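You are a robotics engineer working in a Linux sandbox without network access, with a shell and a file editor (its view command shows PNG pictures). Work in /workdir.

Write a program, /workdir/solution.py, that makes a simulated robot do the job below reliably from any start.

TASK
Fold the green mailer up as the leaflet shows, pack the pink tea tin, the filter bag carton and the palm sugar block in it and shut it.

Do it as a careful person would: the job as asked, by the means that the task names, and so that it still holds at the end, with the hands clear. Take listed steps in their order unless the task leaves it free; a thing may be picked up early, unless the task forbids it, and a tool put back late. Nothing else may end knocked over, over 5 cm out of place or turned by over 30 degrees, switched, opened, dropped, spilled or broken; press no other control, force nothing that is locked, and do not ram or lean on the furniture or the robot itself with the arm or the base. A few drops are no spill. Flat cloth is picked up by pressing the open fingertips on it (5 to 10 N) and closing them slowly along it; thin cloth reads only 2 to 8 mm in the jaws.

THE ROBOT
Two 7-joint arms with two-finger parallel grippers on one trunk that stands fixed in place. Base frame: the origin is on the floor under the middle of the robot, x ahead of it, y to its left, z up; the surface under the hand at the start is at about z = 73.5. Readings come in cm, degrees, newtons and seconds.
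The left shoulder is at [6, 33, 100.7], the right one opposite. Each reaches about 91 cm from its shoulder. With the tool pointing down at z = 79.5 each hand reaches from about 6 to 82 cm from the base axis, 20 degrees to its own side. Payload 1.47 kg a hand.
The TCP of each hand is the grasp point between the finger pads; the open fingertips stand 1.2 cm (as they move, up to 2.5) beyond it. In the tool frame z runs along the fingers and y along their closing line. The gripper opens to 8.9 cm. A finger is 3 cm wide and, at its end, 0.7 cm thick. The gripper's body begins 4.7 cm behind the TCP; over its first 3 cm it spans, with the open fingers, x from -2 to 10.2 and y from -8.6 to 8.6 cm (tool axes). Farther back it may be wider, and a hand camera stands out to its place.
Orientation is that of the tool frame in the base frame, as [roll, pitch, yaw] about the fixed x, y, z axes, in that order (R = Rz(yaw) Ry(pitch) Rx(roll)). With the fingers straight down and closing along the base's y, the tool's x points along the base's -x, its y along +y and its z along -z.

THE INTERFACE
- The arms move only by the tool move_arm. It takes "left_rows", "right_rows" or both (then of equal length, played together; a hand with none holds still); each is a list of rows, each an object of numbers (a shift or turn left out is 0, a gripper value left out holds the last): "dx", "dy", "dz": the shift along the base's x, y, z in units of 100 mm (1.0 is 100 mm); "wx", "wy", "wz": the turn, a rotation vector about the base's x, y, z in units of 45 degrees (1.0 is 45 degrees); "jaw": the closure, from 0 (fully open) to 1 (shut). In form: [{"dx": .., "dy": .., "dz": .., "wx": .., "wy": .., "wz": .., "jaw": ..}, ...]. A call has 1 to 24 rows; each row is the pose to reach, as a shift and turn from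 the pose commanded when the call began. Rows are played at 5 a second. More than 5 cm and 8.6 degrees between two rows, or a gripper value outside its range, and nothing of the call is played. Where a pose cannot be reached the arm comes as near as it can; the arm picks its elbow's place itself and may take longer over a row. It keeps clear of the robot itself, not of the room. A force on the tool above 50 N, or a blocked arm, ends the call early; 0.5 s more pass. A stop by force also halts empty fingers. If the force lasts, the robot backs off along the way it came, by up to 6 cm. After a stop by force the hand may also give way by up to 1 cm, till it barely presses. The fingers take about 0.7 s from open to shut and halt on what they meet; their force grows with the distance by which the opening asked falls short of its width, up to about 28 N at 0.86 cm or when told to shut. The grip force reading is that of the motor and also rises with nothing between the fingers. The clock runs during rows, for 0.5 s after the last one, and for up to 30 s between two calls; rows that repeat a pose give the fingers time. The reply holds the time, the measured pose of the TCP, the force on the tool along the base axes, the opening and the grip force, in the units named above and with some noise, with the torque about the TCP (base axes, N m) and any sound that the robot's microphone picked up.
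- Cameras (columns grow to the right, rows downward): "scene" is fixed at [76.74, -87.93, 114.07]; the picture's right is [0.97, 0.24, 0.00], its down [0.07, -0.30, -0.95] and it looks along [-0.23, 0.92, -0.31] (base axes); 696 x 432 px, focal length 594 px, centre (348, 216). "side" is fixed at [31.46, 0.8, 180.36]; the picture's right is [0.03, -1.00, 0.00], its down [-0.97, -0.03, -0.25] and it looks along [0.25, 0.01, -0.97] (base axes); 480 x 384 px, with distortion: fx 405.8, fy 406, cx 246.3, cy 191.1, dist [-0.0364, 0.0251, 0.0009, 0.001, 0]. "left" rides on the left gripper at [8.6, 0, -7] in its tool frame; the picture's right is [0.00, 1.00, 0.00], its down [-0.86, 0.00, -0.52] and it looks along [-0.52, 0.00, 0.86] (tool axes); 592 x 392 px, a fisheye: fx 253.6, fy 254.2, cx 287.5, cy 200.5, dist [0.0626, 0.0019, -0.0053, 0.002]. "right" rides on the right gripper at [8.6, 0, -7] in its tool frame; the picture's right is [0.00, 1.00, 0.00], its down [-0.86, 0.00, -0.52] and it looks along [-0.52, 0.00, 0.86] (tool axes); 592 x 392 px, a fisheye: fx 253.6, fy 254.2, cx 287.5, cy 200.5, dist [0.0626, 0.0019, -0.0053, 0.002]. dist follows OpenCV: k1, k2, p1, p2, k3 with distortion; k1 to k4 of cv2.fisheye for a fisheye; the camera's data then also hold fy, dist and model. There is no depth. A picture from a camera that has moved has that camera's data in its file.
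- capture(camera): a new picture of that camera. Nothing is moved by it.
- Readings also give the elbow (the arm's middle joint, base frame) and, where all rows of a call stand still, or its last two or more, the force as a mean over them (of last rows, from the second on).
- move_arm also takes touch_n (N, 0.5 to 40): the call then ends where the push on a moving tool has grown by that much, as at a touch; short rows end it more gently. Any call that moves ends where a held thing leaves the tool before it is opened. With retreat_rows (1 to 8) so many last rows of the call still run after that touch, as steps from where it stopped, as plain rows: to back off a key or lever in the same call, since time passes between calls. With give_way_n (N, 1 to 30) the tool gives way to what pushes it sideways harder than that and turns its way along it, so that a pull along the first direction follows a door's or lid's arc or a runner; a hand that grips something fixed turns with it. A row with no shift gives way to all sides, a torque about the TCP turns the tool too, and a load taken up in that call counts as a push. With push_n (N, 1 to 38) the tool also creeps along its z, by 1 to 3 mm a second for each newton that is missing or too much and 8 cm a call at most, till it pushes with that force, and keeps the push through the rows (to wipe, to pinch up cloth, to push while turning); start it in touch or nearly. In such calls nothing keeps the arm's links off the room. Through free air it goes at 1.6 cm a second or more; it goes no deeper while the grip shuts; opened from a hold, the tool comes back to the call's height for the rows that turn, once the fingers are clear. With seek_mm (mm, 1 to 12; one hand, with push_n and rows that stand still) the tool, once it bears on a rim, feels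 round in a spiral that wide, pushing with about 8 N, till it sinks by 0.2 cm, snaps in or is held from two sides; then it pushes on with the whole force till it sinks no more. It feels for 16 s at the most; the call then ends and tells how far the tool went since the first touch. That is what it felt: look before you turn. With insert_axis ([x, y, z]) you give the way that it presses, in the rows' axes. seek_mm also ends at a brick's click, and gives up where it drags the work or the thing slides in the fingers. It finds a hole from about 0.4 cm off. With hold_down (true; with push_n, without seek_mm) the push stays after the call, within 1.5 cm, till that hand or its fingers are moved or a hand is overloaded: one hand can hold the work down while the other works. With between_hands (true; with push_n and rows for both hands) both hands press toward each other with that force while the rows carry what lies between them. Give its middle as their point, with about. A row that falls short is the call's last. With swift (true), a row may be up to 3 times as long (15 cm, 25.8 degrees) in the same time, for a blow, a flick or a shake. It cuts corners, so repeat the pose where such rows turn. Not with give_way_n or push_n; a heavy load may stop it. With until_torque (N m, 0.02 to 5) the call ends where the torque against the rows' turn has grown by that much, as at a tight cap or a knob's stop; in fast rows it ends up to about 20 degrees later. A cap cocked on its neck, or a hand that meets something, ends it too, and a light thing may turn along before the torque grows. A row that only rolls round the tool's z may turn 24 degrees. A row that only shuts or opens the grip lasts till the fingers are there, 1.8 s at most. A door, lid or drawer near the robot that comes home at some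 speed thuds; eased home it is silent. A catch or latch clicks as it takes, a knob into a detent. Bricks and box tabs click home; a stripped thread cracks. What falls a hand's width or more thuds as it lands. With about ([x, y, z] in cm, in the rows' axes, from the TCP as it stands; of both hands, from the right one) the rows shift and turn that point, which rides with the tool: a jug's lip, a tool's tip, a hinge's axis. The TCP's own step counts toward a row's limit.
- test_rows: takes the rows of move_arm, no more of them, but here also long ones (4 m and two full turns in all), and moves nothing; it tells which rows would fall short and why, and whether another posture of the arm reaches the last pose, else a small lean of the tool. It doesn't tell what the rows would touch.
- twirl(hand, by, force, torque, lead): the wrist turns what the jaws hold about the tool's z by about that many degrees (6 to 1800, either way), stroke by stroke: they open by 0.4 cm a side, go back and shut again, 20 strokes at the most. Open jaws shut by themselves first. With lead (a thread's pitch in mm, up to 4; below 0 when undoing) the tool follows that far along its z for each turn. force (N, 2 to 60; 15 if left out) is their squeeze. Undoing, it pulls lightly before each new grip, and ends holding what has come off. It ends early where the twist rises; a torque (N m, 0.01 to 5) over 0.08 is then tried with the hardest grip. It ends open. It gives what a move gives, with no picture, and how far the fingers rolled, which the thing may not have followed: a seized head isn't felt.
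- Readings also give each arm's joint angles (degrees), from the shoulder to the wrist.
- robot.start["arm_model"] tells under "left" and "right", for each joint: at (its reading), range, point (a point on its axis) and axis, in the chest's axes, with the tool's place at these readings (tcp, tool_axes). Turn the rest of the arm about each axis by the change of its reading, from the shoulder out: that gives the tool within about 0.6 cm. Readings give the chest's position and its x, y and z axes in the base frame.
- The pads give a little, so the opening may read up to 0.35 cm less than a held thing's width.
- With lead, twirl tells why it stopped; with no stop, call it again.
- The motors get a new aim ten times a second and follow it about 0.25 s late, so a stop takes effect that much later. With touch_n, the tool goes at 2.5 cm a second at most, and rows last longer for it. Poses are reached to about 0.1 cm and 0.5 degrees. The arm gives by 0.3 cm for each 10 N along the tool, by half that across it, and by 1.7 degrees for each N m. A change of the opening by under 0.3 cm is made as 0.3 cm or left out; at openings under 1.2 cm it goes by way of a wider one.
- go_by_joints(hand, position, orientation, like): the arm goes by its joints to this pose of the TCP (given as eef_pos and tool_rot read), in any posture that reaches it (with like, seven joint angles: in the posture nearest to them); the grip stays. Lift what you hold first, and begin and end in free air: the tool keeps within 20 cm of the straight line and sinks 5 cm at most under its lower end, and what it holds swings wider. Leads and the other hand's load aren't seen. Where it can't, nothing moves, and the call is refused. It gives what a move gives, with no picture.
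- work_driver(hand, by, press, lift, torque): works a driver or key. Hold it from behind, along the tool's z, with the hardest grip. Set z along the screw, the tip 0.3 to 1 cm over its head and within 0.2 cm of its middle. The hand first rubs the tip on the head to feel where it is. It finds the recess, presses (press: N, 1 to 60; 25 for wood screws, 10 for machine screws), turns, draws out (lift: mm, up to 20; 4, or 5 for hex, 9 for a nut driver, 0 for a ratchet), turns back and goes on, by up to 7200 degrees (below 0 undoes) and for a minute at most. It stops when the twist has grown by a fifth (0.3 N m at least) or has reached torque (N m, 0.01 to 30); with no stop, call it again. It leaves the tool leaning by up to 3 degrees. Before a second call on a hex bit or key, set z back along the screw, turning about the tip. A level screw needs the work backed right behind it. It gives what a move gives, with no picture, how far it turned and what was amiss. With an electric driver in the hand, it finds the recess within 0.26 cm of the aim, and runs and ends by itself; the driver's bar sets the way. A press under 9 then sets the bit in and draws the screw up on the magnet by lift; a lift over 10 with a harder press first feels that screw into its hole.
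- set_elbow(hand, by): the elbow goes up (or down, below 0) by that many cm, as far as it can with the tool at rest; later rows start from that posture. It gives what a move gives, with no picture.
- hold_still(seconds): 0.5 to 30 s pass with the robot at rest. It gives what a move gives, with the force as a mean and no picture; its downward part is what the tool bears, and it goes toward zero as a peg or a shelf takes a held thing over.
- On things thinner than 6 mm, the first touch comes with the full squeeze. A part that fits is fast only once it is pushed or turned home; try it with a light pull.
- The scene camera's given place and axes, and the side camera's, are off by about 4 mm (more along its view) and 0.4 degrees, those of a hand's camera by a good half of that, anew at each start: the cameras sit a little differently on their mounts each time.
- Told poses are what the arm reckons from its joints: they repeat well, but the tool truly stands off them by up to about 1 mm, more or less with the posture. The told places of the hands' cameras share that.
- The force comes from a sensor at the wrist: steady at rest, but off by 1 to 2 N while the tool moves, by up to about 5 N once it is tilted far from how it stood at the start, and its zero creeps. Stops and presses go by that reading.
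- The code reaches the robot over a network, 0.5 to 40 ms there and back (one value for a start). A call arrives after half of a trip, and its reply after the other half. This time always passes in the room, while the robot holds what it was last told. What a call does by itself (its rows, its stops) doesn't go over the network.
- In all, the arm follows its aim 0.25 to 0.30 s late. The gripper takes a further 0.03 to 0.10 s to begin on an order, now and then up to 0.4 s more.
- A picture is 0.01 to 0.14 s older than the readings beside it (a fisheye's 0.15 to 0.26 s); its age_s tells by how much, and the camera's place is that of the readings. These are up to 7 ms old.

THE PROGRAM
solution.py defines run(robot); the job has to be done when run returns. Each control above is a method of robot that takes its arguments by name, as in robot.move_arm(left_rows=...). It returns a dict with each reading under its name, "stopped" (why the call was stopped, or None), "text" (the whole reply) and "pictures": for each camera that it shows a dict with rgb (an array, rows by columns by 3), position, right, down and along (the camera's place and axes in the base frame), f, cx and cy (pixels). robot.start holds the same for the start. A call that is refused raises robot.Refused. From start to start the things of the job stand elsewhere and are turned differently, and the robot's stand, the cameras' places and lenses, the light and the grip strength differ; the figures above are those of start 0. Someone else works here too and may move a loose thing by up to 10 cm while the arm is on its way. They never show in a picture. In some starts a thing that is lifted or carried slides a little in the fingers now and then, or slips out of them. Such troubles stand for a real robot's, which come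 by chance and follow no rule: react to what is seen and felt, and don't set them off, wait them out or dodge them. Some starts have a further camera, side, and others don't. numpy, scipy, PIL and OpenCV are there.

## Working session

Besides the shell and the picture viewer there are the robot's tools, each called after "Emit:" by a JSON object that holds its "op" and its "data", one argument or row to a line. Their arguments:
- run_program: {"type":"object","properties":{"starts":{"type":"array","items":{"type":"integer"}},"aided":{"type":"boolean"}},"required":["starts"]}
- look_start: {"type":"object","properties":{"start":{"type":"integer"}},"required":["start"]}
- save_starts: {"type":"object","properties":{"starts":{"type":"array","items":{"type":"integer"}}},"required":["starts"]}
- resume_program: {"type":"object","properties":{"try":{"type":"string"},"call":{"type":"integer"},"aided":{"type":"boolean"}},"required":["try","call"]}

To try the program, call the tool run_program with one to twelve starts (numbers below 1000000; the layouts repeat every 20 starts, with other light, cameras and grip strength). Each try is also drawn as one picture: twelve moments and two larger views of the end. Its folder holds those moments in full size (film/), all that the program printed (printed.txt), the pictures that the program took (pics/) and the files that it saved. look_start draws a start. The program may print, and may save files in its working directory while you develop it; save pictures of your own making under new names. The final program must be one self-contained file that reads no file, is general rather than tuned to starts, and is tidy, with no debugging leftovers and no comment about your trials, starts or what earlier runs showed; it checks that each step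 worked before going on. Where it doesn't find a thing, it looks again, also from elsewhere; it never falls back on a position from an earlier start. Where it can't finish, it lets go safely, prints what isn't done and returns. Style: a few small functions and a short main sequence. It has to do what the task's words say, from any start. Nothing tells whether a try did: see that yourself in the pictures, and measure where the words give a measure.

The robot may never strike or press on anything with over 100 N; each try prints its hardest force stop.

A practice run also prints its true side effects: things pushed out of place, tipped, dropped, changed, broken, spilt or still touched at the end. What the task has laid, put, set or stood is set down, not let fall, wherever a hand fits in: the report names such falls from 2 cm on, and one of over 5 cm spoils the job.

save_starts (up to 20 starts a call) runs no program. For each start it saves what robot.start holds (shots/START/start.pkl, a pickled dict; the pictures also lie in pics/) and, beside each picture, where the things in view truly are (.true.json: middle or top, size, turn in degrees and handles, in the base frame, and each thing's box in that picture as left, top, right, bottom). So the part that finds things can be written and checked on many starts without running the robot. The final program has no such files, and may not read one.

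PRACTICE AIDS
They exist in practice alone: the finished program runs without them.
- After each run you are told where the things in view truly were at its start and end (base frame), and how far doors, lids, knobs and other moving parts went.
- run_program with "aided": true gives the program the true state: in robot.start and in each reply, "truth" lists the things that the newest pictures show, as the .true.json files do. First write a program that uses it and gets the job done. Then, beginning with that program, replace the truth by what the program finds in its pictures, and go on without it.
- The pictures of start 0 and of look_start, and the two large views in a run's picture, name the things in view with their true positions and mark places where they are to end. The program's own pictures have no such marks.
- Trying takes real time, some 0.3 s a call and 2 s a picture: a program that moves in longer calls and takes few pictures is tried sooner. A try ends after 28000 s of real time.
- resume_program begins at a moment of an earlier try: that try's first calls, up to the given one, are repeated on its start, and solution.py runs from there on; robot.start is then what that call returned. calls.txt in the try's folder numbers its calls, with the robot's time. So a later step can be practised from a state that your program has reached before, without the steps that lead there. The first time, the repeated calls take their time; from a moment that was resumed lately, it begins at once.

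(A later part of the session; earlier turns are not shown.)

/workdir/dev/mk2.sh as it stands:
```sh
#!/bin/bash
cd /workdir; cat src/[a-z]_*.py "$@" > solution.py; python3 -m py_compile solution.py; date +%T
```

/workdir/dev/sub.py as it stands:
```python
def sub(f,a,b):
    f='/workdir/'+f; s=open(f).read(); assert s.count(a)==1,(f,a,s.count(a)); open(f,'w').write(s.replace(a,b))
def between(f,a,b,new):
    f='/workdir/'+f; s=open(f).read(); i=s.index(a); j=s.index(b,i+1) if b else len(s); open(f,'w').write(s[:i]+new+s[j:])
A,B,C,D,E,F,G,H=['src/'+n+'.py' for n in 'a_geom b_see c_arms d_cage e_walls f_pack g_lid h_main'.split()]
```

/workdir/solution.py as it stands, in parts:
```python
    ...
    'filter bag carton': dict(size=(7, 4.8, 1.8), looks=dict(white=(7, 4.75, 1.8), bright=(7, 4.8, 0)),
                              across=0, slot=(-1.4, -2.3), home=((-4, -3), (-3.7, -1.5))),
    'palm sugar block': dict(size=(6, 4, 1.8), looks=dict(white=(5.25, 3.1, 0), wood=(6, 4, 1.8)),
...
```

```bash
cd /workdir; for s in 259 257 247 206; do echo == $s; grep "TROUBLE\|^   f \|   push\|   drag" runs/128_start$s/log.txt | cut -c1-165; grep "  goods" runs/128_start$s/log.txt | tail -1; done; grep -B4 -A6 "TROUBLE" runs/128_start257/log.txt | grep good | cut -c1-120
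```

```text
== 259
   TROUBLE 98 the back panel is not folded < check_fold:736 raise_back:800
   push -1.2,0.1 > -3.3,3.0 | pi[-1.3,0.5 1 z0.3-2.3] pa[19.4,19.3 -14 z0.9-2.7] box[48.0, 17.1],-90.0
   drag -3.9,0.1 > -3.5,3.0 0 | pi[-3.9,0.5 0 z0.3-2.3] pa[19.7,18.8 -15 z0.9-2.7] box[48.2, 17.1],-89.0
   drag -3.5,2.6 > -3.5,3.0 1 | pi[-3.5,3.0 0 z0.3-2.3] pa[19.7,18.6 -15 z0.9-2.7] box[48.4, 17.1],-89.0
   push -1.2,-2.6 > -3.7,-2.6 | pi[-3.5,3.1 0 z0.3-2.3] fi[-1.2,-2.4 0 z0.3-2.1] pa[19.8,18.4 -15 z0.9-2.7] box[48.6, 17.2],-89.0
  goods pi[-3.5,3.1 0 z0.3-2.3] fi[-3.5,-2.4 0 z0.3-2.1] pa[3.3,-1.6 0 z0.3-2.1] box[48.7, 17.3],-89.0
== 257
   push -1.3,-0.2 > -3.3,3.0 | pi[-1.3,0.3 -1 z0.3-2.3] box[48.1, 14.8],-92.0
   drag -4.1,-0.1 > -3.5,3.0 0 | pi[-4.0,0.4 0 z0.3-2.3] box[48.1, 14.8],-92.0
   push -1.2,-2.8 > -3.7,-2.8 | pi[-3.7,3.1 0 z0.3-2.3] fi[-1.3,-2.4 0 z0.3-2.1] box[48.2, 14.8],-92.0
   push -3.3,-2.8 > -3.7,-2.8 | pi[-3.8,3.1 1 z0.3-2.3] fi[-3.3,-2.5 1 z0.3-2.1] box[48.2, 15.2],-93.0
   TROUBLE 317 the palm sugar block has slipped from the fingers < put:1087 pack:1164
   drag -3.6,-2.9 > -3.6,-2.3 0 | pi[-3.8,3.1 1 z0.3-2.3] fi[-3.7,-2.4 0 z0.3-2.1] pa[3.1,-1.5 0 z0.3-2.1] box[48.3, 15.4],-93.0
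   drag -3.5,-2.8 > -3.5,-2.3 0 | pi[-3.8,3.1 0 z0.3-2.3] fi[-3.6,-2.4 0 z0.3-2.1] pa[3.1,-1.5 0 z0.3-2.1] box[48.4, 15.5],-93.0
   drag -3.5,-2.7 > -3.5,-2.3 0 | pi[-3.7,3.1 0 z0.3-2.3] fi[-3.6,-2.3 0 z0.3-2.1] pa[3.2,-1.5 0 z0.3-2.1] box[48.5, 15.6],-93.0
   drag -3.5,-2.7 > -3.5,-2.3 0 | pi[-3.7,3.1 0 z0.3-2.3] fi[-3.6,-2.3 0 z0.3-2.1] pa[3.1,-1.5 0 z0.3-2.1] box[48.6, 15.6],-93.0
  goods pi[-3.8,3.0 0 z0.3-2.3] fi[-3.6,-2.3 0 z0.3-2.1] pa[3.1,-1.6 0 z0.3-2.1] box[48.7, 15.6],-93.0
== 247
   push -1.2,-0.1 > -3.3,3.0 | pi[-1.2,0.3 0 z0.3-2.3] box[48.2, 18.1],-91.0
   drag -3.6,-0.2 > -3.5,3.0 0 | pi[-3.5,0.2 0 z0.3-2.3] box[48.2, 18.1],-91.0
   push -1.4,-2.6 > -3.7,-2.6 | pi[-3.7,3.0 0 z0.3-2.3] fi[-1.5,-2.3 0 z0.3-2.1] box[48.4, 18.1],-91.0
  goods pi[-3.7,2.9 0 z0.3-2.3] fi[-3.6,-2.4 0 z0.3-2.1] pa[3.0,-1.4 0 z0.3-2.1] box[48.5, 18.3],-91.0
== 206
   push -1.3,-0.1 > -3.3,3.0 | pi[-1.3,0.2 0 z0.3-2.3] box[50.5, 14.3],-90.0
   drag -3.3,-0.0 > -3.3,3.0 0 | pi[-3.3,0.3 0 z0.3-2.3] box[50.5, 14.3],-90.0
   push -1.2,-2.5 > -3.7,-2.5 | pi[-3.5,2.9 0 z0.3-2.3] fi[-1.3,-2.5 0 z0.3-2.1] box[50.8, 14.3],-90.0
   TROUBLE 397 stopped in row 7 (right hand): the force on the tool passed its limit at 50 N (the readings are < shut:1241
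  goods pi[-3.4,2.9 0 z0.3-2.3] fi[-3.6,-2.5 0 z0.3-2.1] pa[3.1,-1.4 0 z0.3-2.1] box[50.9, 14.5],-90.0
#306 good palm s 1.74 -0.1,0.1,-0.5,0.0 ([70.2, -28.6, 75.3], 0)
#308 good palm s 1.77 0.0,0.2,-0.5,0.0 ([70.2, -28.6, 75.3], 0)
#335 good palm s 1.72 0.1,0.1,-0.5,0.0 ([70.1, -28.6, 75.3], 0)
#338 good palm s 1.76 0.1,0.1,-0.5,0.0 ([70.1, -28.6, 75.3], 0)
```

```bash
cd /workdir; python3 - <<'E'
exec(open('dev/sub.py').read())
sub(A,"slot=(-1.4, -2.3)","slot=(-1.4, -2.1)")
E
dev/mk2.sh; grep -c "open(\|pickle\|truth\|log.txt" solution.py; python3 -m pyflakes solution.py 2>&1 | head
```

```text
04:40:34
0
python3.13: No module named pyflakes
```

Emit:
{"op": "run_program", "data": {
  "starts": [260,261,262,263,264,265,266,267,268,269]
}}

```text
start 260: the program ran to its end; ended at 659 s after 394 calls; force stops 0; side effects: none; picture: runs/129_start260/film.png
truly, at the start (base frame, cm): green mailer middle [50.1, 0.3, 73.6], turned 23.0 degrees; pink tea tin middle [73.8, -24.1, 75.4], turned 98.0 degrees; green mailer inside top [50.0, 0.7, 73.8], turned 23.0 degrees; filter bag carton middle [64.8, -24.7, 75.3], turned 89.0 degrees; palm sugar block middle [55.8, -25.4, 75.3], turned 97.0 degrees; green mailer back wall middle [46.6, 8.7, 73.6], turned to -0.0 degrees (shut 90.0, open 0.0); green mailer lid middle [43.1, 16.9, 73.6], turned to -0.0 degrees (shut 90.0, open 0.0); green mailer left lid wing middle [33.4, 12.8, 73.6], turned to 0.0 degrees (shut 90.0, open 0.0); green mailer right lid wing middle [52.8, 21.0, 73.6], turned to 0.0 degrees (shut 90.0, open 0.0); green mailer left back ear middle [35.9, 4.0, 73.6], turned to 0.0 degrees (shut 90.0, open 0.0); green mailer right back ear middle [57.3, 13.1, 73.6], turned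 to 0.0 degrees (shut 90.0, open 0.0); green mailer tuck flap middle [39.8, 24.7, 73.6], turned to -0.0 degrees (shut 90.0, open 0.0); green mailer left outer wall middle [38.6, -4.5, 73.6], turned to -0.0 degrees (shut 90.0, open 0.0); green mailer right outer wall middle [61.6, 5.2, 73.6], turned to -0.0 degrees (shut 90.0, open 0.0); green mailer left wall top middle [35.4, -5.9, 73.6], turned to -0.0 degrees (shut 90.0, open 0.0); green mailer right wall top middle [64.8, 6.6, 73.6], turned to 0.0 degrees (shut 90.0, open 0.0)
truly, at the end (base frame, cm): green mailer middle [48.3, 15.4, 73.6], turned -91.0 degrees; pink tea tin middle [51.4, 18.9, 74.8], turned -92.0 degrees; filter bag carton middle [46.2, 19.1, 74.7], turned -90.0 degrees; palm sugar block middle [46.8, 12.3, 74.7], turned -179.0 degrees; green mailer right wall top middle [48.2, 6.3, 79.9], turned to 93.1 degrees (shut 90.0, open 0.0); green mailer left wall top middle [48.5, 24.4, 79.9], turned to 92.1 degrees (shut 90.0, open 0.0); green mailer right lid wing middle [48.3, 7.2, 77.4], turned to 91.7 degrees (shut 90.0, open 0.0); green mailer left lid wing middle [48.5, 23.6, 77.4], turned to 90.1 degrees (shut 90.0, open 0.0); green mailer right outer wall middle [48.2, 6.0, 76.8], turned to 89.6 degrees (shut 90.0, open 0.0); green mailer right front ear middle [44.9, 6.4, 76.7], turned to 89.5 degrees (shut 90.0, open 0.0); green mailer left outer wall middle [48.5, 24.7, 76.8], turned to 89.6 degrees (shut 90.0, open 0.0); green mailer left front ear middle [45.2, 24.4, 76.7], turned to 89.5 degrees (shut 90.0, open 0.0); green mailer right inner wall middle [48.2, 6.7, 76.8], turned to 86.2 degrees (shut 90.0, open 0.0); green mailer left inner wall middle [48.5, 24.0, 76.8], turned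 to 87.2 degrees (shut 90.0, open 0.0); green mailer lid middle [48.4, 15.4, 79.8], turned to 90.7 degrees (shut 90.0, open 0.0); green mailer left back ear middle [51.7, 24.3, 76.6], turned to 89.5 degrees (shut 90.0, open 0.0)
truly, parts that move: green mailer back wall turns from 90 (shut) to 0 (open) degrees: -0 at the start, -0.1 to 153.5 on the way, 91 at the end; green mailer lid turns from 90 (shut) to 0 (open) degrees: -0 at the start, -25.6 to 90.7 on the way, 90.7 at the end; green mailer left lid wing turns from 90 (shut) to 0 (open) degrees: 0 at the start, 0 to 155.5 on the way, 90.1 at the end; green mailer right lid wing turns from 90 (shut) to 0 (open) degrees: 0 at the start, -1.7 to 157 on the way, 91.7 at the end; green mailer left back ear turns from 90 (shut) to 0 (open) degrees: 0 at the start, -49.5 to 156 on the way, 89.5 at the end; green mailer right back ear turns from 90 (shut) to 0 (open) degrees: 0 at the start, -49.5 to 161.3 on the way, 89.5 at the end; green mailer tuck flap turns from 90 (shut) to 0 (open) degrees: -0 at the start, -0 to 119.3 on the way, 88.9 at the end; green mailer left outer wall turns from 90 (shut) to 0 (open) degrees: -0 at the start, -0.3 to 90.4 on the way, 89.6 at the end
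The mailer is folded, packed and shut.

start 261: the program ran to its end; ended at 692 s after 414 calls; force stops 0; side effects: none; picture: runs/129_start261/film.png
truly, at the start (base frame, cm): green mailer middle [43.9, 12.2, 73.6], turned -126.0 degrees; pink tea tin middle [61.8, -27.3, 75.4], turned 61.0 degrees; green mailer inside top [44.2, 12.0, 73.8], turned -126.0 degrees; filter bag carton middle [54.2, -22.4, 75.3], turned 52.0 degrees; palm sugar block middle [46.6, -17.6, 75.3], turned 60.0 degrees; green mailer back wall middle [51.2, 6.9, 73.6], turned to -0.0 degrees (shut 90.0, open 0.0); green mailer front wall middle [36.6, 17.5, 73.6], turned to 0.0 degrees (shut 90.0, open 0.0); green mailer left outer wall middle [51.2, 22.4, 73.6], turned to -0.0 degrees (shut 90.0, open 0.0); green mailer right outer wall middle [36.5, 2.1, 73.6], turned to -0.0 degrees (shut 90.0, open 0.0); green mailer left back ear middle [57.9, 16.4, 73.6], turned to 0.0 degrees (shut 90.0, open 0.0); green mailer left front ear middle [43.5, 26.9, 73.6], turned to -0.0 degrees (shut 90.0, open 0.0); green mailer right back ear middle [44.3, -2.4, 73.6], turned to 0.0 degrees (shut 90.0, open 0.0); green mailer left wall top middle [53.2, 25.2, 73.6], turned to 0.0 degrees (shut 90.0, open 0.0); green mailer right front ear middle [29.8, 8.1, 73.6], turned to -0.0 degrees (shut 90.0, open 0.0); green mailer right wall top middle [34.5, -0.7, 73.6], turned to 0.0 degrees (shut 90.0, open 0.0); green mailer lid middle [58.4, 1.7, 73.6], turned to -0.0 degrees (shut 90.0, open 0.0)
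truly, at the end (base frame, cm): green mailer middle [48.1, 18.2, 73.6], turned -91.0 degrees; pink tea tin middle [51.1, 21.7, 74.8], turned 91.0 degrees; green mailer inside top [48.5, 18.2, 73.8], turned -91.0 degrees; filter bag carton middle [46.1, 21.8, 74.7], turned 91.0 degrees; palm sugar block middle [46.7, 15.2, 74.7], turned -180.0 degrees; green mailer right wall top middle [48.0, 9.2, 80.0], turned to 89.8 degrees (shut 90.0, open 0.0); green mailer left wall top middle [48.3, 27.2, 79.9], turned to 92.0 degrees (shut 90.0, open 0.0); green mailer right lid wing middle [48.1, 9.9, 77.5], turned to 89.1 degrees (shut 90.0, open 0.0); green mailer left lid wing middle [48.3, 26.4, 77.5], turned to 89.5 degrees (shut 90.0, open 0.0); green mailer right outer wall middle [48.0, 8.8, 76.8], turned to 89.6 degrees (shut 90.0, open 0.0); green mailer right front ear middle [44.7, 9.2, 76.7], turned to 89.5 degrees (shut 90.0, open 0.0); green mailer right inner wall middle [48.0, 9.5, 76.9], turned to 89.5 degrees (shut 90.0, open 0.0); green mailer left outer wall middle [48.3, 27.5, 76.8], turned to 89.6 degrees (shut 90.0, open 0.0); green mailer left front ear middle [45.0, 27.2, 76.7], turned to 89.5 degrees (shut 90.0, open 0.0); green mailer left inner wall middle [48.3, 26.8, 76.8], turned to 87.3 degrees (shut 90.0, open 0.0); green mailer lid middle [48.2, 18.2, 79.8], turned to 90.4 degrees (shut 90.0, open 0.0)
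truly, parts that move: green mailer back wall turns from 90 (shut) to 0 (open) degrees: -0 at the start, -0.1 to 152.4 on the way, 91.1 at the end; green mailer front wall turns from 90 (shut) to 0 (open) degrees: 0 at the start, 0 to 153.9 on the way, 89.3 at the end; green mailer left outer wall turns from 90 (shut) to 0 (open) degrees: -0 at the start, -0.2 to 90.4 on the way, 89.6 at the end; green mailer right outer wall turns from 90 (shut) to 0 (open) degrees: -0 at the start, -0 to 90.4 on the way, 89.6 at the end; green mailer left back ear turns from 90 (shut) to 0 (open) degrees: 0 at the start, -45.4 to 154.5 on the way, 89.5 at the end; green mailer left front ear turns from 90 (shut) to 0 (open) degrees: -0 at the start, -54.7 to 150.3 on the way, 89.5 at the end; green mailer right back ear turns from 90 (shut) to 0 (open) degrees: 0 at the start, -45.4 to 160.5 on the way, 89.5 at the end; green mailer left wall top turns from 90 (shut) to 0 (open) degrees: 0 at the start, -0.7 to 98 on the way, 92 at the end
The mailer is folded, packed and shut.

start 262: the program ran to its end; ended at 751 s after 437 calls; force stops 0; side effects: none; picture: runs/129_start262/film.png
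truly, at the start (base frame, cm): green mailer middle [48.7, 16.5, 73.6], turned -83.0 degrees; pink tea tin middle [64.9, -24.9, 75.4], turned 68.0 degrees; green mailer inside top [49.1, 16.6, 73.8], turned -83.0 degrees; filter bag carton middle [56.8, -20.9, 75.3], turned 59.0 degrees; palm sugar block middle [48.8, -16.9, 75.3], turned 67.0 degrees; green mailer front wall middle [39.7, 15.4, 73.6], turned to 0.0 degrees (shut 90.0, open 0.0); green mailer left front ear middle [38.4, 27.0, 73.6], turned to -0.0 degrees (shut 90.0, open 0.0); green mailer left outer wall middle [47.2, 28.9, 73.6], turned to -0.0 degrees (shut 90.0, open 0.0); order board middle [56.8, -20.9, 73.9], turned 64.0 degrees; green mailer right front ear middle [41.3, 3.9, 73.6], turned to -0.0 degrees (shut 90.0, open 0.0); green mailer left wall top middle [46.7, 32.4, 73.6], turned to 0.0 degrees (shut 90.0, open 0.0); green mailer back wall middle [57.7, 17.6, 73.6], turned to -0.0 degrees (shut 90.0, open 0.0); green mailer right outer wall middle [50.2, 4.1, 73.6], turned to -0.0 degrees (shut 90.0, open 0.0); green mailer left back ear middle [56.1, 29.2, 73.6], turned to 0.0 degrees (shut 90.0, open 0.0); green mailer left inner wall middle [46.3, 35.8, 73.6], turned to 0.0 degrees (shut 90.0, open 0.0); green mailer right wall top middle [50.7, 0.7, 73.6], turned to 0.0 degrees (shut 90.0, open 0.0)
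truly, at the end (base frame, cm): green mailer middle [48.4, 17.3, 73.6], turned -92.0 degrees; pink tea tin middle [51.5, 20.6, 74.8], turned 87.0 degrees; filter bag carton middle [46.4, 20.6, 74.7], turned 88.0 degrees; palm sugar block middle [46.7, 14.0, 74.7], turned 178.0 degrees; green mailer right wall top middle [48.1, 8.2, 79.9], turned to 91.9 degrees (shut 90.0, open 0.0); green mailer left wall top middle [48.8, 26.3, 79.9], turned to 92.4 degrees (shut 90.0, open 0.0); green mailer right lid wing middle [48.2, 9.0, 77.4], turned to 89.0 degrees (shut 90.0, open 0.0); green mailer left lid wing middle [48.8, 25.5, 77.4], turned to 89.1 degrees (shut 90.0, open 0.0); green mailer right front ear middle [44.8, 8.4, 76.7], turned to 89.5 degrees (shut 90.0, open 0.0); green mailer right outer wall middle [48.1, 7.9, 76.8], turned to 89.6 degrees (shut 90.0, open 0.0); green mailer right inner wall middle [48.1, 8.6, 76.8], turned to 87.4 degrees (shut 90.0, open 0.0); green mailer left outer wall middle [48.8, 26.6, 76.8], turned to 89.6 degrees (shut 90.0, open 0.0); green mailer left inner wall middle [48.7, 25.9, 76.8], turned to 86.9 degrees (shut 90.0, open 0.0); green mailer lid middle [48.5, 17.3, 79.7], turned to 91.0 degrees (shut 90.0, open 0.0); green mailer right back ear middle [51.3, 8.1, 76.6], turned to 89.5 degrees (shut 90.0, open 0.0); green mailer left back ear middle [52.0, 26.1, 76.6], turned to 89.5 degrees (shut 90.0, open 0.0)
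truly, parts that move: green mailer front wall turns from 90 (shut) to 0 (open) degrees: 0 at the start, 0 to 154.6 on the way, 89.4 at the end; green mailer left front ear turns from 90 (shut) to 0 (open) degrees: -0 at the start, -57.3 to 150.3 on the way, 89.5 at the end; green mailer left outer wall turns from 90 (shut) to 0 (open) degrees: -0 at the start, -0.9 to 90.4 on the way, 89.6 at the end; green mailer right front ear turns from 90 (shut) to 0 (open) degrees: -0 at the start, -57.3 to 150.4 on the way, 89.5 at the end; green mailer left wall top turns from 90 (shut) to 0 (open) degrees: 0 at the start, -0.6 to 98 on the way, 92.4 at the end; green mailer back wall turns from 90 (shut) to 0 (open) degrees: -0 at the start, -0 to 153 on the way, 91 at the end; green mailer right outer wall turns from 90 (shut) to 0 (open) degrees: -0 at the start, -0 to 90.4 on the way, 89.6 at the end; green mailer left back ear turns from 90 (shut) to 0 (open) degrees: 0 at the start, -47.9 to 156.5 on the way, 89.5 at the end
The mailer is folded, packed and shut.

start 263: the program ran to its end; ended at 671 s after 405 calls; force stops 0; side effects: none; picture: runs/129_start263/film.png
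truly, at the start (base frame, cm): green mailer middle [40.2, 10.9, 73.6], turned -47.0 degrees; pink tea tin middle [54.0, -26.8, 75.4], turned -98.0 degrees; green mailer inside top [40.5, 11.2, 73.8], turned -47.0 degrees; filter bag carton middle [62.8, -28.6, 75.3], turned -107.0 degrees; palm sugar block middle [71.6, -30.4, 75.3], turned -99.0 degrees; green mailer back wall middle [46.8, 17.1, 73.6], turned to -0.0 degrees (shut 90.0, open 0.0); green mailer right back ear middle [54.7, 8.6, 73.6], turned to 0.0 degrees (shut 90.0, open 0.0); green mailer right outer wall middle [48.8, 1.8, 73.6], turned to -0.0 degrees (shut 90.0, open 0.0); green mailer front wall middle [33.6, 4.7, 73.6], turned to 0.0 degrees (shut 90.0, open 0.0); green mailer lid middle [53.2, 23.2, 73.6], turned to -0.0 degrees (shut 90.0, open 0.0); green mailer right wall top middle [51.2, -0.7, 73.6], turned to 0.0 degrees (shut 90.0, open 0.0); green mailer left back ear middle [38.7, 25.5, 73.6], turned to 0.0 degrees (shut 90.0, open 0.0); green mailer left outer wall middle [31.6, 20.0, 73.6], turned to -0.0 degrees (shut 90.0, open 0.0); green mailer right front ear middle [41.7, -3.7, 73.6], turned to -0.0 degrees (shut 90.0, open 0.0); green mailer right lid wing middle [60.5, 15.6, 73.6], turned to 0.0 degrees (shut 90.0, open 0.0); green mailer right inner wall middle [53.5, -3.2, 73.6], turned to 0.0 degrees (shut 90.0, open 0.0)
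truly, at the end (base frame, cm): green mailer middle [48.4, 14.8, 73.6], turned -91.0 degrees; pink tea tin middle [51.1, 18.2, 74.8], turned 91.0 degrees; green mailer inside top [48.8, 14.8, 73.8], turned -91.0 degrees; filter bag carton middle [46.1, 18.4, 74.7], turned 90.0 degrees; palm sugar block middle [46.9, 11.6, 74.7], turned 1.0 degrees; green mailer right wall top middle [48.2, 5.8, 80.0], turned to 90.1 degrees (shut 90.0, open 0.0); green mailer left wall top middle [48.5, 23.8, 79.9], turned to 92.4 degrees (shut 90.0, open 0.0); green mailer right lid wing middle [48.3, 6.5, 77.4], turned to 89.0 degrees (shut 90.0, open 0.0); green mailer left lid wing middle [48.5, 23.0, 77.4], turned to 89.0 degrees (shut 90.0, open 0.0); green mailer right outer wall middle [48.2, 5.4, 76.8], turned to 89.6 degrees (shut 90.0, open 0.0); green mailer right front ear middle [44.9, 5.8, 76.7], turned to 89.5 degrees (shut 90.0, open 0.0); green mailer right inner wall middle [48.2, 6.1, 76.8], turned to 89.2 degrees (shut 90.0, open 0.0); green mailer left outer wall middle [48.5, 24.1, 76.8], turned to 89.6 degrees (shut 90.0, open 0.0); green mailer left front ear middle [45.2, 23.8, 76.7], turned to 89.5 degrees (shut 90.0, open 0.0); green mailer left inner wall middle [48.5, 23.4, 76.8], turned to 86.9 degrees (shut 90.0, open 0.0); green mailer lid middle [48.4, 14.8, 79.7], turned to 91.1 degrees (shut 90.0, open 0.0)
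truly, parts that move: green mailer back wall turns from 90 (shut) to 0 (open) degrees: -0 at the start, -0 to 154.5 on the way, 91.2 at the end; green mailer right back ear turns from 90 (shut) to 0 (open) degrees: 0 at the start, -53 to 160.5 on the way, 89.5 at the end; green mailer right outer wall turns from 90 (shut) to 0 (open) degrees: -0 at the start, -0 to 90.4 on the way, 89.6 at the end; green mailer front wall turns from 90 (shut) to 0 (open) degrees: 0 at the start, 0 to 153.1 on the way, 89.2 at the end; green mailer lid turns from 90 (shut) to 0 (open) degrees: -0 at the start, -26.5 to 91.1 on the way, 91.1 at the end; green mailer right wall top turns from 90 (shut) to 0 (open) degrees: 0 at the start, 0 to 98.4 on the way, 90.1 at the end; green mailer left back ear turns from 90 (shut) to 0 (open) degrees: 0 at the start, -53 to 155.5 on the way, 89.5 at the end; green mailer left outer wall turns from 90 (shut) to 0 (open) degrees: -0 at the start, -0.3 to 90.4 on the way, 89.6 at the end
The mailer is folded, packed and shut.

start 264: the program ran to its end; ended at 834 s after 487 calls; force stops 0; side effects: none; picture: runs/129_start264/film.png
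truly, at the start (base frame, cm): green mailer middle [42.5, 24.2, 73.6], turned -121.0 degrees; pink tea tin middle [34.9, -12.1, 75.4], turned -83.0 degrees; green mailer inside top [42.8, 24.0, 73.8], turned -121.0 degrees; filter bag carton middle [43.9, -11.7, 75.3], turned -92.0 degrees; palm sugar block middle [52.9, -11.3, 75.3], turned -84.0 degrees; green mailer left back ear middle [56.1, 29.6, 73.6], turned to 0.0 degrees (shut 90.0, open 0.0); green mailer left outer wall middle [48.9, 35.0, 73.6], turned to -0.0 degrees (shut 90.0, open 0.0); green mailer left wall top middle [50.7, 37.9, 73.6], turned to 0.0 degrees (shut 90.0, open 0.0); green mailer left inner wall middle [52.5, 40.9, 73.6], turned to 0.0 degrees (shut 90.0, open 0.0); green mailer left lid wing middle [63.3, 24.0, 73.6], turned to 0.0 degrees (shut 90.0, open 0.0); green mailer back wall middle [50.2, 19.6, 73.6], turned to -0.0 degrees (shut 90.0, open 0.0); order board middle [43.9, -11.7, 73.9], turned -87.0 degrees; green mailer left front ear middle [40.8, 38.8, 73.6], turned to -0.0 degrees (shut 90.0, open 0.0); green mailer lid middle [57.9, 15.0, 73.6], turned to -0.0 degrees (shut 90.0, open 0.0); green mailer front wall middle [34.8, 28.9, 73.6], turned to 0.0 degrees (shut 90.0, open 0.0); green mailer tuck flap middle [65.2, 10.6, 73.6], turned to -0.0 degrees (shut 90.0, open 0.0)
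truly, at the end (base frame, cm): green mailer middle [48.1, 17.4, 73.6], turned -91.0 degrees; pink tea tin middle [51.1, 21.3, 74.8], turned 91.0 degrees; green mailer inside top [48.5, 17.4, 73.8], turned -91.0 degrees; filter bag carton middle [45.7, 21.0, 74.7], turned 91.0 degrees; palm sugar block middle [46.4, 14.3, 74.7], turned -180.0 degrees; green mailer right wall top middle [47.9, 8.3, 80.0], turned to 87.3 degrees (shut 90.0, open 0.0); green mailer left wall top middle [48.2, 26.4, 79.9], turned to 92.0 degrees (shut 90.0, open 0.0); green mailer right lid wing middle [48.0, 9.1, 77.4], turned to 89.0 degrees (shut 90.0, open 0.0); green mailer left lid wing middle [48.2, 25.6, 77.5], turned to 89.0 degrees (shut 90.0, open 0.0); green mailer right outer wall middle [47.9, 8.0, 76.8], turned to 89.6 degrees (shut 90.0, open 0.0); green mailer right front ear middle [44.6, 8.4, 76.7], turned to 89.5 degrees (shut 90.0, open 0.0); green mailer right inner wall middle [47.9, 8.7, 76.9], turned to 92.0 degrees (shut 90.0, open 0.0); green mailer left front ear middle [44.9, 26.4, 76.7], turned to 89.5 degrees (shut 90.0, open 0.0); green mailer left outer wall middle [48.2, 26.7, 76.8], turned to 89.6 degrees (shut 90.0, open 0.0); green mailer left inner wall middle [48.2, 26.0, 76.8], turned to 87.3 degrees (shut 90.0, open 0.0); green mailer lid middle [48.1, 17.4, 79.8], turned to 90.5 degrees (shut 90.0, open 0.0)
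truly, parts that move: green mailer left back ear turns from 90 (shut) to 0 (open) degrees: 0 at the start, -52.4 to 155.1 on the way, 89.5 at the end; green mailer left outer wall turns from 90 (shut) to 0 (open) degrees: -0 at the start, -0.5 to 90.4 on the way, 89.6 at the end; green mailer left wall top turns from 90 (shut) to 0 (open) degrees: 0 at the start, -0.6 to 98.3 on the way, 92 at the end; green mailer left inner wall turns from 90 (shut) to 0 (open) degrees: 0 at the start, 0 to 109.1 on the way, 87.3 at the end; green mailer left lid wing turns from 90 (shut) to 0 (open) degrees: 0 at the start, 0 to 153.4 on the way, 89 at the end; green mailer back wall turns from 90 (shut) to 0 (open) degrees: -0 at the start, -0 to 154.3 on the way, 91.1 at the end; green mailer left front ear turns from 90 (shut) to 0 (open) degrees: -0 at the start, -49.4 to 151.1 on the way, 89.5 at the end; green mailer lid turns from 90 (shut) to 0 (open) degrees: -0 at the start, -26.4 to 90.5 on the way, 90.5 at the end
pack: something is in the way of the filter bag carton
pack: the palm sugar block has slipped from the fingers
The mailer is folded, packed and shut.

start 265: the program ran to its end; ended at 737 s after 436 calls; force stops 0; side effects: none; picture: runs/129_start265/film.png
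truly, at the start (base frame, cm): green mailer middle [47.3, 8.8, 73.6], turned -111.0 degrees; pink tea tin middle [69.1, -17.5, 75.4], turned 171.0 degrees; green mailer inside top [47.7, 8.6, 73.8], turned -111.0 degrees; filter bag carton middle [67.1, -26.3, 75.3], turned 162.0 degrees; palm sugar block middle [65.2, -35.0, 75.3], turned 170.0 degrees; green mailer front wall middle [38.9, 12.0, 73.6], turned to 0.0 degrees (shut 90.0, open 0.0); green mailer left front ear middle [43.1, 22.8, 73.6], turned to -0.0 degrees (shut 90.0, open 0.0); green mailer left outer wall middle [51.8, 20.4, 73.6], turned to -0.0 degrees (shut 90.0, open 0.0); green mailer back wall middle [55.8, 5.5, 73.6], turned to -0.0 degrees (shut 90.0, open 0.0); green mailer left wall top middle [53.0, 23.7, 73.6], turned to 0.0 degrees (shut 90.0, open 0.0); green mailer right front ear middle [34.8, 1.1, 73.6], turned to -0.0 degrees (shut 90.0, open 0.0); green mailer right outer wall middle [42.8, -2.9, 73.6], turned to -0.0 degrees (shut 90.0, open 0.0); green mailer left back ear middle [59.8, 16.4, 73.6], turned to 0.0 degrees (shut 90.0, open 0.0); green mailer left inner wall middle [54.2, 26.9, 73.6], turned to 0.0 degrees (shut 90.0, open 0.0); green mailer right wall top middle [41.6, -6.2, 73.6], turned to 0.0 degrees (shut 90.0, open 0.0); green mailer right back ear middle [51.5, -5.3, 73.6], turned to 0.0 degrees (shut 90.0, open 0.0)
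truly, at the end (base frame, cm): green mailer middle [48.6, 16.5, 73.6], turned -92.0 degrees; pink tea tin middle [51.5, 20.0, 74.8], turned -92.0 degrees; green mailer inside top [49.0, 16.5, 73.8], turned -92.0 degrees; filter bag carton middle [46.4, 20.3, 74.7], turned -92.0 degrees; palm sugar block middle [46.7, 13.5, 74.7], turned -1.0 degrees; green mailer right wall top middle [48.3, 7.5, 80.0], turned to 88.6 degrees (shut 90.0, open 0.0); green mailer left wall top middle [48.8, 25.6, 79.9], turned to 92.1 degrees (shut 90.0, open 0.0); green mailer right lid wing middle [48.4, 8.3, 77.4], turned to 89.0 degrees (shut 90.0, open 0.0); green mailer left lid wing middle [48.9, 24.8, 77.4], turned to 89.1 degrees (shut 90.0, open 0.0); green mailer right outer wall middle [48.3, 7.2, 76.8], turned to 89.6 degrees (shut 90.0, open 0.0); green mailer right front ear middle [45.0, 7.6, 76.7], turned to 89.5 degrees (shut 90.0, open 0.0); green mailer left outer wall middle [48.8, 25.9, 76.8], turned to 89.6 degrees (shut 90.0, open 0.0); green mailer left front ear middle [45.5, 25.6, 76.7], turned to 89.5 degrees (shut 90.0, open 0.0); green mailer right inner wall middle [48.3, 7.9, 76.9], turned to 90.8 degrees (shut 90.0, open 0.0); green mailer left inner wall middle [48.8, 25.2, 76.8], turned to 87.2 degrees (shut 90.0, open 0.0); green mailer lid middle [48.6, 16.5, 79.7], turned to 91.2 degrees (shut 90.0, open 0.0)
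truly, parts that move: green mailer front wall turns from 90 (shut) to 0 (open) degrees: 0 at the start, 0 to 155.2 on the way, 89.3 at the end; green mailer left front ear turns from 90 (shut) to 0 (open) degrees: -0 at the start, -59.3 to 152 on the way, 89.5 at the end; green mailer left outer wall turns from 90 (shut) to 0 (open) degrees: -0 at the start, -1.2 to 90.4 on the way, 89.6 at the end; green mailer back wall turns from 90 (shut) to 0 (open) degrees: -0 at the start, -0 to 152.3 on the way, 91.1 at the end; green mailer left wall top turns from 90 (shut) to 0 (open) degrees: 0 at the start, -0.5 to 98.1 on the way, 92.1 at the end; green mailer right front ear turns from 90 (shut) to 0 (open) degrees: -0 at the start, -59.3 to 148.8 on the way, 89.5 at the end; green mailer right outer wall turns from 90 (shut) to 0 (open) degrees: -0 at the start, -0 to 90.4 on the way, 89.6 at the end; green mailer left back ear turns from 90 (shut) to 0 (open) degrees: 0 at the start, -44.9 to 154.2 on the way, 89.5 at the end
pack: the filter bag carton has slipped from the fingers
The mailer is folded, packed and shut.

start 266: the program ran to its end; ended at 740 s after 442 calls; force stops 0; side effects: none; picture: runs/129_start266/film.png
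truly, at the start (base frame, cm): green mailer middle [64.3, 13.6, 73.6], turned 10.0 degrees; pink tea tin middle [67.3, -7.5, 75.4], turned 124.0 degrees; green mailer inside top [64.2, 14.0, 73.8], turned 10.0 degrees; filter bag carton middle [59.5, -12.0, 75.3], turned 115.0 degrees; palm sugar block middle [51.7, -16.5, 75.3], turned 123.0 degrees; order board middle [59.5, -12.0, 73.9], turned 120.0 degrees; green mailer left lid wing middle [50.8, 29.5, 73.6], turned to 0.0 degrees (shut 90.0, open 0.0); green mailer left back ear middle [51.3, 20.4, 73.6], turned to 0.0 degrees (shut 90.0, open 0.0); green mailer left front ear middle [54.5, 2.8, 73.6], turned to -0.0 degrees (shut 90.0, open 0.0); green mailer left wall top middle [48.6, 10.8, 73.6], turned to 0.0 degrees (shut 90.0, open 0.0); green mailer left inner wall middle [45.2, 10.2, 73.6], turned to 0.0 degrees (shut 90.0, open 0.0); green mailer left outer wall middle [52.0, 11.4, 73.6], turned to -0.0 degrees (shut 90.0, open 0.0); green mailer lid middle [61.1, 31.3, 73.6], turned to -0.0 degrees (shut 90.0, open 0.0); green mailer back wall middle [62.7, 22.6, 73.6], turned to -0.0 degrees (shut 90.0, open 0.0); green mailer front wall middle [65.9, 4.8, 73.6], turned to 0.0 degrees (shut 90.0, open 0.0); green mailer tuck flap middle [59.6, 39.7, 73.6], turned to -0.0 degrees (shut 90.0, open 0.0)
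truly, at the end (base frame, cm): green mailer middle [51.3, 14.5, 73.6], turned -92.0 degrees; pink tea tin middle [54.4, 18.0, 74.8], turned -91.0 degrees; green mailer inside top [51.7, 14.5, 73.8], turned -92.0 degrees; filter bag carton middle [49.2, 18.2, 74.7], turned -91.0 degrees; palm sugar block middle [49.5, 11.5, 74.7], turned 178.0 degrees; green mailer right wall top middle [50.9, 5.5, 80.0], turned to 81.1 degrees (shut 90.0, open 0.0); green mailer left wall top middle [51.7, 23.5, 79.9], turned to 92.7 degrees (shut 90.0, open 0.0); green mailer left lid wing middle [51.7, 22.7, 77.4], turned to 90.5 degrees (shut 90.0, open 0.0); green mailer right lid wing middle [51.0, 6.3, 77.4], turned to 89.1 degrees (shut 90.0, open 0.0); green mailer left outer wall middle [51.7, 23.9, 76.8], turned to 89.6 degrees (shut 90.0, open 0.0); green mailer left front ear middle [48.4, 23.7, 76.7], turned to 89.5 degrees (shut 90.0, open 0.0); green mailer right front ear middle [47.6, 5.6, 76.7], turned to 89.5 degrees (shut 90.0, open 0.0); green mailer right outer wall middle [50.9, 5.2, 76.8], turned to 89.6 degrees (shut 90.0, open 0.0); green mailer right inner wall middle [51.0, 5.9, 77.0], turned to 98.1 degrees (shut 90.0, open 0.0); green mailer left inner wall middle [51.6, 23.1, 76.8], turned to 86.6 degrees (shut 90.0, open 0.0); green mailer lid middle [51.3, 14.5, 79.8], turned to 90.5 degrees (shut 90.0, open 0.0)
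truly, parts that move: green mailer left lid wing turns from 90 (shut) to 0 (open) degrees: 0 at the start, 0 to 155.2 on the way, 90.5 at the end; green mailer left back ear turns from 90 (shut) to 0 (open) degrees: 0 at the start, -47.1 to 154.6 on the way, 89.5 at the end; green mailer left front ear turns from 90 (shut) to 0 (open) degrees: -0 at the start, -32 to 152.8 on the way, 89.5 at the end; green mailer left wall top turns from 90 (shut) to 0 (open) degrees: 0 at the start, -0.7 to 98.1 on the way, 92.7 at the end; green mailer left inner wall turns from 90 (shut) to 0 (open) degrees: 0 at the start, 0 to 109.9 on the way, 86.6 at the end; green mailer left outer wall turns from 90 (shut) to 0 (open) degrees: -0 at the start, -0.4 to 90.4 on the way, 89.6 at the end; green mailer lid turns from 90 (shut) to 0 (open) degrees: -0 at the start, -27.2 to 90.5 on the way, 90.5 at the end; green mailer back wall turns from 90 (shut) to 0 (open) degrees: -0 at the start, -0.1 to 152.8 on the way, 91.2 at the end
raise_back: the back panel is not folded
The mailer is folded, packed and shut.

start 267: the program ran to its end; ended at 747 s after 439 calls; force stops 0; side effects: none; picture: runs/129_start267/film.png
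truly, at the start (base frame, cm): green mailer middle [44.1, 19.6, 73.6], turned -127.0 degrees; pink tea tin middle [43.1, -18.3, 75.4], turned -80.0 degrees; green mailer inside top [44.4, 19.4, 73.8], turned -127.0 degrees; filter bag carton middle [52.1, -17.4, 75.3], turned -89.0 degrees; palm sugar block middle [61.0, -16.5, 75.3], turned -81.0 degrees; order board middle [52.1, -17.4, 73.9], turned -84.0 degrees; green mailer right lid wing middle [52.0, 0.3, 73.6], turned to 0.0 degrees (shut 90.0, open 0.0); green mailer back wall middle [51.3, 14.1, 73.6], turned to -0.0 degrees (shut 90.0, open 0.0); green mailer right outer wall middle [36.5, 9.7, 73.6], turned to -0.0 degrees (shut 90.0, open 0.0); green mailer right back ear middle [44.1, 5.0, 73.6], turned to 0.0 degrees (shut 90.0, open 0.0); green mailer front wall middle [36.9, 25.1, 73.6], turned to 0.0 degrees (shut 90.0, open 0.0); green mailer right wall top middle [34.4, 6.9, 73.6], turned to 0.0 degrees (shut 90.0, open 0.0); green mailer right front ear middle [29.9, 15.8, 73.6], turned to -0.0 degrees (shut 90.0, open 0.0); green mailer tuck flap middle [65.1, 3.5, 73.6], turned to -0.0 degrees (shut 90.0, open 0.0); green mailer left outer wall middle [51.7, 29.5, 73.6], turned to -0.0 degrees (shut 90.0, open 0.0); green mailer right inner wall middle [32.3, 4.2, 73.6], turned to 0.0 degrees (shut 90.0, open 0.0)
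truly, at the end (base frame, cm): green mailer middle [48.0, 17.9, 73.6], turned -93.0 degrees; pink tea tin middle [51.0, 21.5, 74.8], turned 89.0 degrees; green mailer inside top [48.4, 17.9, 73.8], turned -93.0 degrees; filter bag carton middle [45.9, 22.1, 74.7], turned 88.0 degrees; palm sugar block middle [46.1, 14.9, 74.7], turned -3.0 degrees; green mailer right wall top middle [47.5, 8.9, 80.0], turned to 84.8 degrees (shut 90.0, open 0.0); green mailer left wall top middle [48.4, 26.9, 79.9], turned to 92.2 degrees (shut 90.0, open 0.0); green mailer right lid wing middle [47.6, 9.7, 77.5], turned to 89.0 degrees (shut 90.0, open 0.0); green mailer left lid wing middle [48.4, 26.2, 77.5], turned to 89.3 degrees (shut 90.0, open 0.0); green mailer right front ear middle [44.2, 9.1, 76.7], turned to 89.5 degrees (shut 90.0, open 0.0); green mailer right outer wall middle [47.5, 8.6, 76.8], turned to 89.6 degrees (shut 90.0, open 0.0); green mailer left outer wall middle [48.4, 27.3, 76.8], turned to 89.6 degrees (shut 90.0, open 0.0); green mailer right inner wall middle [47.5, 9.3, 76.9], turned to 94.5 degrees (shut 90.0, open 0.0); green mailer left front ear middle [45.1, 27.1, 76.7], turned to 89.5 degrees (shut 90.0, open 0.0); green mailer left inner wall middle [48.4, 26.6, 76.8], turned to 87.2 degrees (shut 90.0, open 0.0); green mailer lid middle [48.0, 17.9, 79.8], turned to 90.5 degrees (shut 90.0, open 0.0)
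truly, parts that move: green mailer right lid wing turns from 90 (shut) to 0 (open) degrees: 0 at the start, -1.8 to 146.9 on the way, 89 at the end; green mailer back wall turns from 90 (shut) to 0 (open) degrees: -0 at the start, -0 to 152.2 on the way, 91 at the end; green mailer right outer wall turns from 90 (shut) to 0 (open) degrees: -0 at the start, -0 to 90.4 on the way, 89.6 at the end; green mailer right back ear turns from 90 (shut) to 0 (open) degrees: 0 at the start, -44.8 to 160.1 on the way, 89.5 at the end; green mailer front wall turns from 90 (shut) to 0 (open) degrees: 0 at the start, 0 to 152.3 on the way, 89.4 at the end; green mailer right wall top turns from 90 (shut) to 0 (open) degrees: 0 at the start, 0 to 98 on the way, 84.8 at the end; green mailer right front ear turns from 90 (shut) to 0 (open) degrees: -0 at the start, -49.3 to 150.4 on the way, 89.5 at the end; green mailer tuck flap turns from 90 (shut) to 0 (open) degrees: -0 at the start, -0 to 117.5 on the way, 89.1 at the end
The mailer is folded, packed and shut.

start 268: the program ran to its end; ended at 678 s after 406 calls; force stops 0; side effects: none; picture: runs/129_start268/film.png
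truly, at the start (base frame, cm): green mailer middle [57.3, 7.3, 73.6], turned 7.0 degrees; pink tea tin middle [66.8, -26.2, 75.4], turned 89.0 degrees; green mailer inside top [57.3, 7.7, 73.8], turned 7.0 degrees; filter bag carton middle [57.8, -25.4, 75.3], turned 80.0 degrees; palm sugar block middle [48.8, -24.6, 75.3], turned 88.0 degrees; green mailer left outer wall middle [44.9, 5.9, 73.6], turned to -0.0 degrees (shut 90.0, open 0.0); green mailer left back ear middle [44.8, 14.8, 73.6], turned to 0.0 degrees (shut 90.0, open 0.0); green mailer left wall top middle [41.5, 5.5, 73.6], turned to 0.0 degrees (shut 90.0, open 0.0); green mailer left inner wall middle [38.0, 5.1, 73.6], turned to 0.0 degrees (shut 90.0, open 0.0); green mailer back wall middle [56.3, 16.3, 73.6], turned to -0.0 degrees (shut 90.0, open 0.0); green mailer left front ear middle [46.8, -2.9, 73.6], turned to -0.0 degrees (shut 90.0, open 0.0); green mailer left lid wing middle [44.8, 24.0, 73.6], turned to 0.0 degrees (shut 90.0, open 0.0); green mailer front wall middle [58.4, -1.6, 73.6], turned to 0.0 degrees (shut 90.0, open 0.0); green mailer lid middle [55.2, 25.1, 73.6], turned to -0.0 degrees (shut 90.0, open 0.0); green mailer right back ear middle [67.8, 17.5, 73.6], turned to 0.0 degrees (shut 90.0, open 0.0); green mailer right outer wall middle [69.7, 8.8, 73.6], turned to -0.0 degrees (shut 90.0, open 0.0)
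truly, at the end (base frame, cm): green mailer middle [48.2, 15.1, 73.6], turned -94.0 degrees; pink tea tin middle [51.5, 18.8, 74.8], turned -92.0 degrees; filter bag carton middle [46.3, 18.8, 74.7], turned -93.0 degrees; palm sugar block middle [46.4, 12.0, 74.7], turned 176.0 degrees; green mailer right wall top middle [47.6, 6.1, 79.9], turned to 91.5 degrees (shut 90.0, open 0.0); green mailer left wall top middle [48.8, 24.1, 79.9], turned to 92.5 degrees (shut 90.0, open 0.0); green mailer right lid wing middle [47.7, 6.9, 77.4], turned to 89.0 degrees (shut 90.0, open 0.0); green mailer left lid wing middle [48.8, 23.3, 77.4], turned to 89.0 degrees (shut 90.0, open 0.0); green mailer right front ear middle [44.3, 6.3, 76.7], turned to 89.5 degrees (shut 90.0, open 0.0); green mailer right outer wall middle [47.6, 5.8, 76.8], turned to 89.6 degrees (shut 90.0, open 0.0); green mailer right inner wall middle [47.7, 6.5, 76.8], turned to 87.8 degrees (shut 90.0, open 0.0); green mailer left outer wall middle [48.9, 24.4, 76.8], turned to 89.6 degrees (shut 90.0, open 0.0); green mailer left front ear middle [45.5, 24.3, 76.7], turned to 89.5 degrees (shut 90.0, open 0.0); green mailer left inner wall middle [48.8, 23.7, 76.8], turned to 86.8 degrees (shut 90.0, open 0.0); green mailer lid middle [48.3, 15.1, 79.8], turned to 90.7 degrees (shut 90.0, open 0.0); green mailer right back ear middle [50.9, 5.9, 76.6], turned to 89.5 degrees (shut 90.0, open 0.0)
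truly, parts that move: green mailer left outer wall turns from 90 (shut) to 0 (open) degrees: -0 at the start, -0.1 to 90.4 on the way, 89.6 at the end; green mailer left back ear turns from 90 (shut) to 0 (open) degrees: 0 at the start, -50.1 to 153.6 on the way, 89.5 at the end; green mailer left wall top turns from 90 (shut) to 0 (open) degrees: 0 at the start, -0.6 to 99.2 on the way, 92.5 at the end; green mailer left inner wall turns from 90 (shut) to 0 (open) degrees: 0 at the start, 0 to 108.8 on the way, 86.8 at the end; green mailer back wall turns from 90 (shut) to 0 (open) degrees: -0 at the start, -0.1 to 153.7 on the way, 91 at the end; green mailer left front ear turns from 90 (shut) to 0 (open) degrees: -0 at the start, -53.9 to 154.2 on the way, 89.5 at the end; green mailer left lid wing turns from 90 (shut) to 0 (open) degrees: 0 at the start, 0 to 149.3 on the way, 89 at the end; green mailer front wall turns from 90 (shut) to 0 (open) degrees: 0 at the start, 0 to 153.6 on the way, 89.3 at the end
The mailer is folded, packed and shut.

start 269: the program ran to its end; ended at 803 s after 479 calls; force stops 0; side effects: none; picture: runs/129_start269/film.png
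truly, at the start (base frame, cm): green mailer middle [58.9, 20.8, 73.6], turned -62.0 degrees; pink tea tin middle [66.2, -11.4, 75.4], turned -179.0 degrees; green mailer inside top [59.2, 21.0, 73.8], turned -62.0 degrees; filter bag carton middle [65.8, -20.3, 75.3], turned 172.0 degrees; palm sugar block middle [65.4, -29.3, 75.3], turned -180.0 degrees; order board middle [65.8, -20.3, 73.9], turned 177.0 degrees; green mailer left front ear middle [45.5, 26.7, 73.6], turned to -0.0 degrees (shut 90.0, open 0.0); green mailer front wall middle [50.9, 16.5, 73.6], turned to 0.0 degrees (shut 90.0, open 0.0); green mailer left outer wall middle [52.9, 31.8, 73.6], turned to -0.0 degrees (shut 90.0, open 0.0); green mailer left wall top middle [51.3, 34.8, 73.6], turned to 0.0 degrees (shut 90.0, open 0.0); green mailer left inner wall middle [49.6, 37.8, 73.6], turned to 0.0 degrees (shut 90.0, open 0.0); green mailer right front ear middle [56.6, 6.3, 73.6], turned to -0.0 degrees (shut 90.0, open 0.0); green mailer left back ear middle [61.2, 35.2, 73.6], turned to 0.0 degrees (shut 90.0, open 0.0); green mailer back wall middle [66.8, 25.1, 73.6], turned to -0.0 degrees (shut 90.0, open 0.0); green mailer right outer wall middle [64.8, 9.8, 73.6], turned to -0.0 degrees (shut 90.0, open 0.0); green mailer right wall top middle [66.5, 6.7, 73.6], turned to 0.0 degrees (shut 90.0, open 0.0)
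truly, at the end (base frame, cm): green mailer middle [51.6, 14.1, 73.6], turned -92.0 degrees; pink tea tin middle [54.7, 17.7, 74.8], turned -93.0 degrees; green mailer inside top [52.0, 14.1, 73.8], turned -92.0 degrees; filter bag carton middle [49.7, 17.7, 74.7], turned -91.0 degrees; palm sugar block middle [49.9, 10.9, 74.7], turned 0.0 degrees; green mailer right wall top middle [51.3, 5.1, 80.0], turned to 84.2 degrees (shut 90.0, open 0.0); green mailer left wall top middle [51.8, 23.2, 79.9], turned to 93.7 degrees (shut 90.0, open 0.0); green mailer right lid wing middle [51.4, 5.9, 77.4], turned to 89.9 degrees (shut 90.0, open 0.0); green mailer left lid wing middle [51.9, 22.3, 77.4], turned to 90.2 degrees (shut 90.0, open 0.0); green mailer left outer wall middle [51.8, 23.5, 76.8], turned to 89.6 degrees (shut 90.0, open 0.0); green mailer right outer wall middle [51.3, 4.8, 76.8], turned to 89.6 degrees (shut 90.0, open 0.0); green mailer left front ear middle [48.5, 23.3, 76.7], turned to 89.5 degrees (shut 90.0, open 0.0); green mailer right front ear middle [48.0, 5.2, 76.7], turned to 89.5 degrees (shut 90.0, open 0.0); green mailer right inner wall middle [51.3, 5.5, 76.9], turned to 95.1 degrees (shut 90.0, open 0.0); green mailer left inner wall middle [51.8, 22.8, 76.8], turned to 85.6 degrees (shut 90.0, open 0.0); green mailer lid middle [51.6, 14.1, 79.7], turned to 91.1 degrees (shut 90.0, open 0.0)
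truly, parts that move: green mailer left front ear turns from 90 (shut) to 0 (open) degrees: -0 at the start, -40.1 to 150.5 on the way, 89.5 at the end; green mailer front wall turns from 90 (shut) to 0 (open) degrees: 0 at the start, 0 to 149.9 on the way, 89.3 at the end; green mailer left outer wall turns from 90 (shut) to 0 (open) degrees: -0 at the start, -0.4 to 90.4 on the way, 89.6 at the end; green mailer left wall top turns from 90 (shut) to 0 (open) degrees: 0 at the start, -0.4 to 98.1 on the way, 93.7 at the end; green mailer left inner wall turns from 90 (shut) to 0 (open) degrees: 0 at the start, 0 to 99 on the way, 85.6 at the end; green mailer right front ear turns from 90 (shut) to 0 (open) degrees: -0 at the start, -40.1 to 148.7 on the way, 89.5 at the end; green mailer left back ear turns from 90 (shut) to 0 (open) degrees: 0 at the start, -45.7 to 155.6 on the way, 89.5 at the end; green mailer back wall turns from 90 (shut) to 0 (open) degrees: -0 at the start, -0.3 to 152.5 on the way, 91.1 at the end
pack: the pink tea tin has slipped from the fingers
pack: the palm sugar block has slipped from the fingers
The mailer is folded, packed and shut.
```

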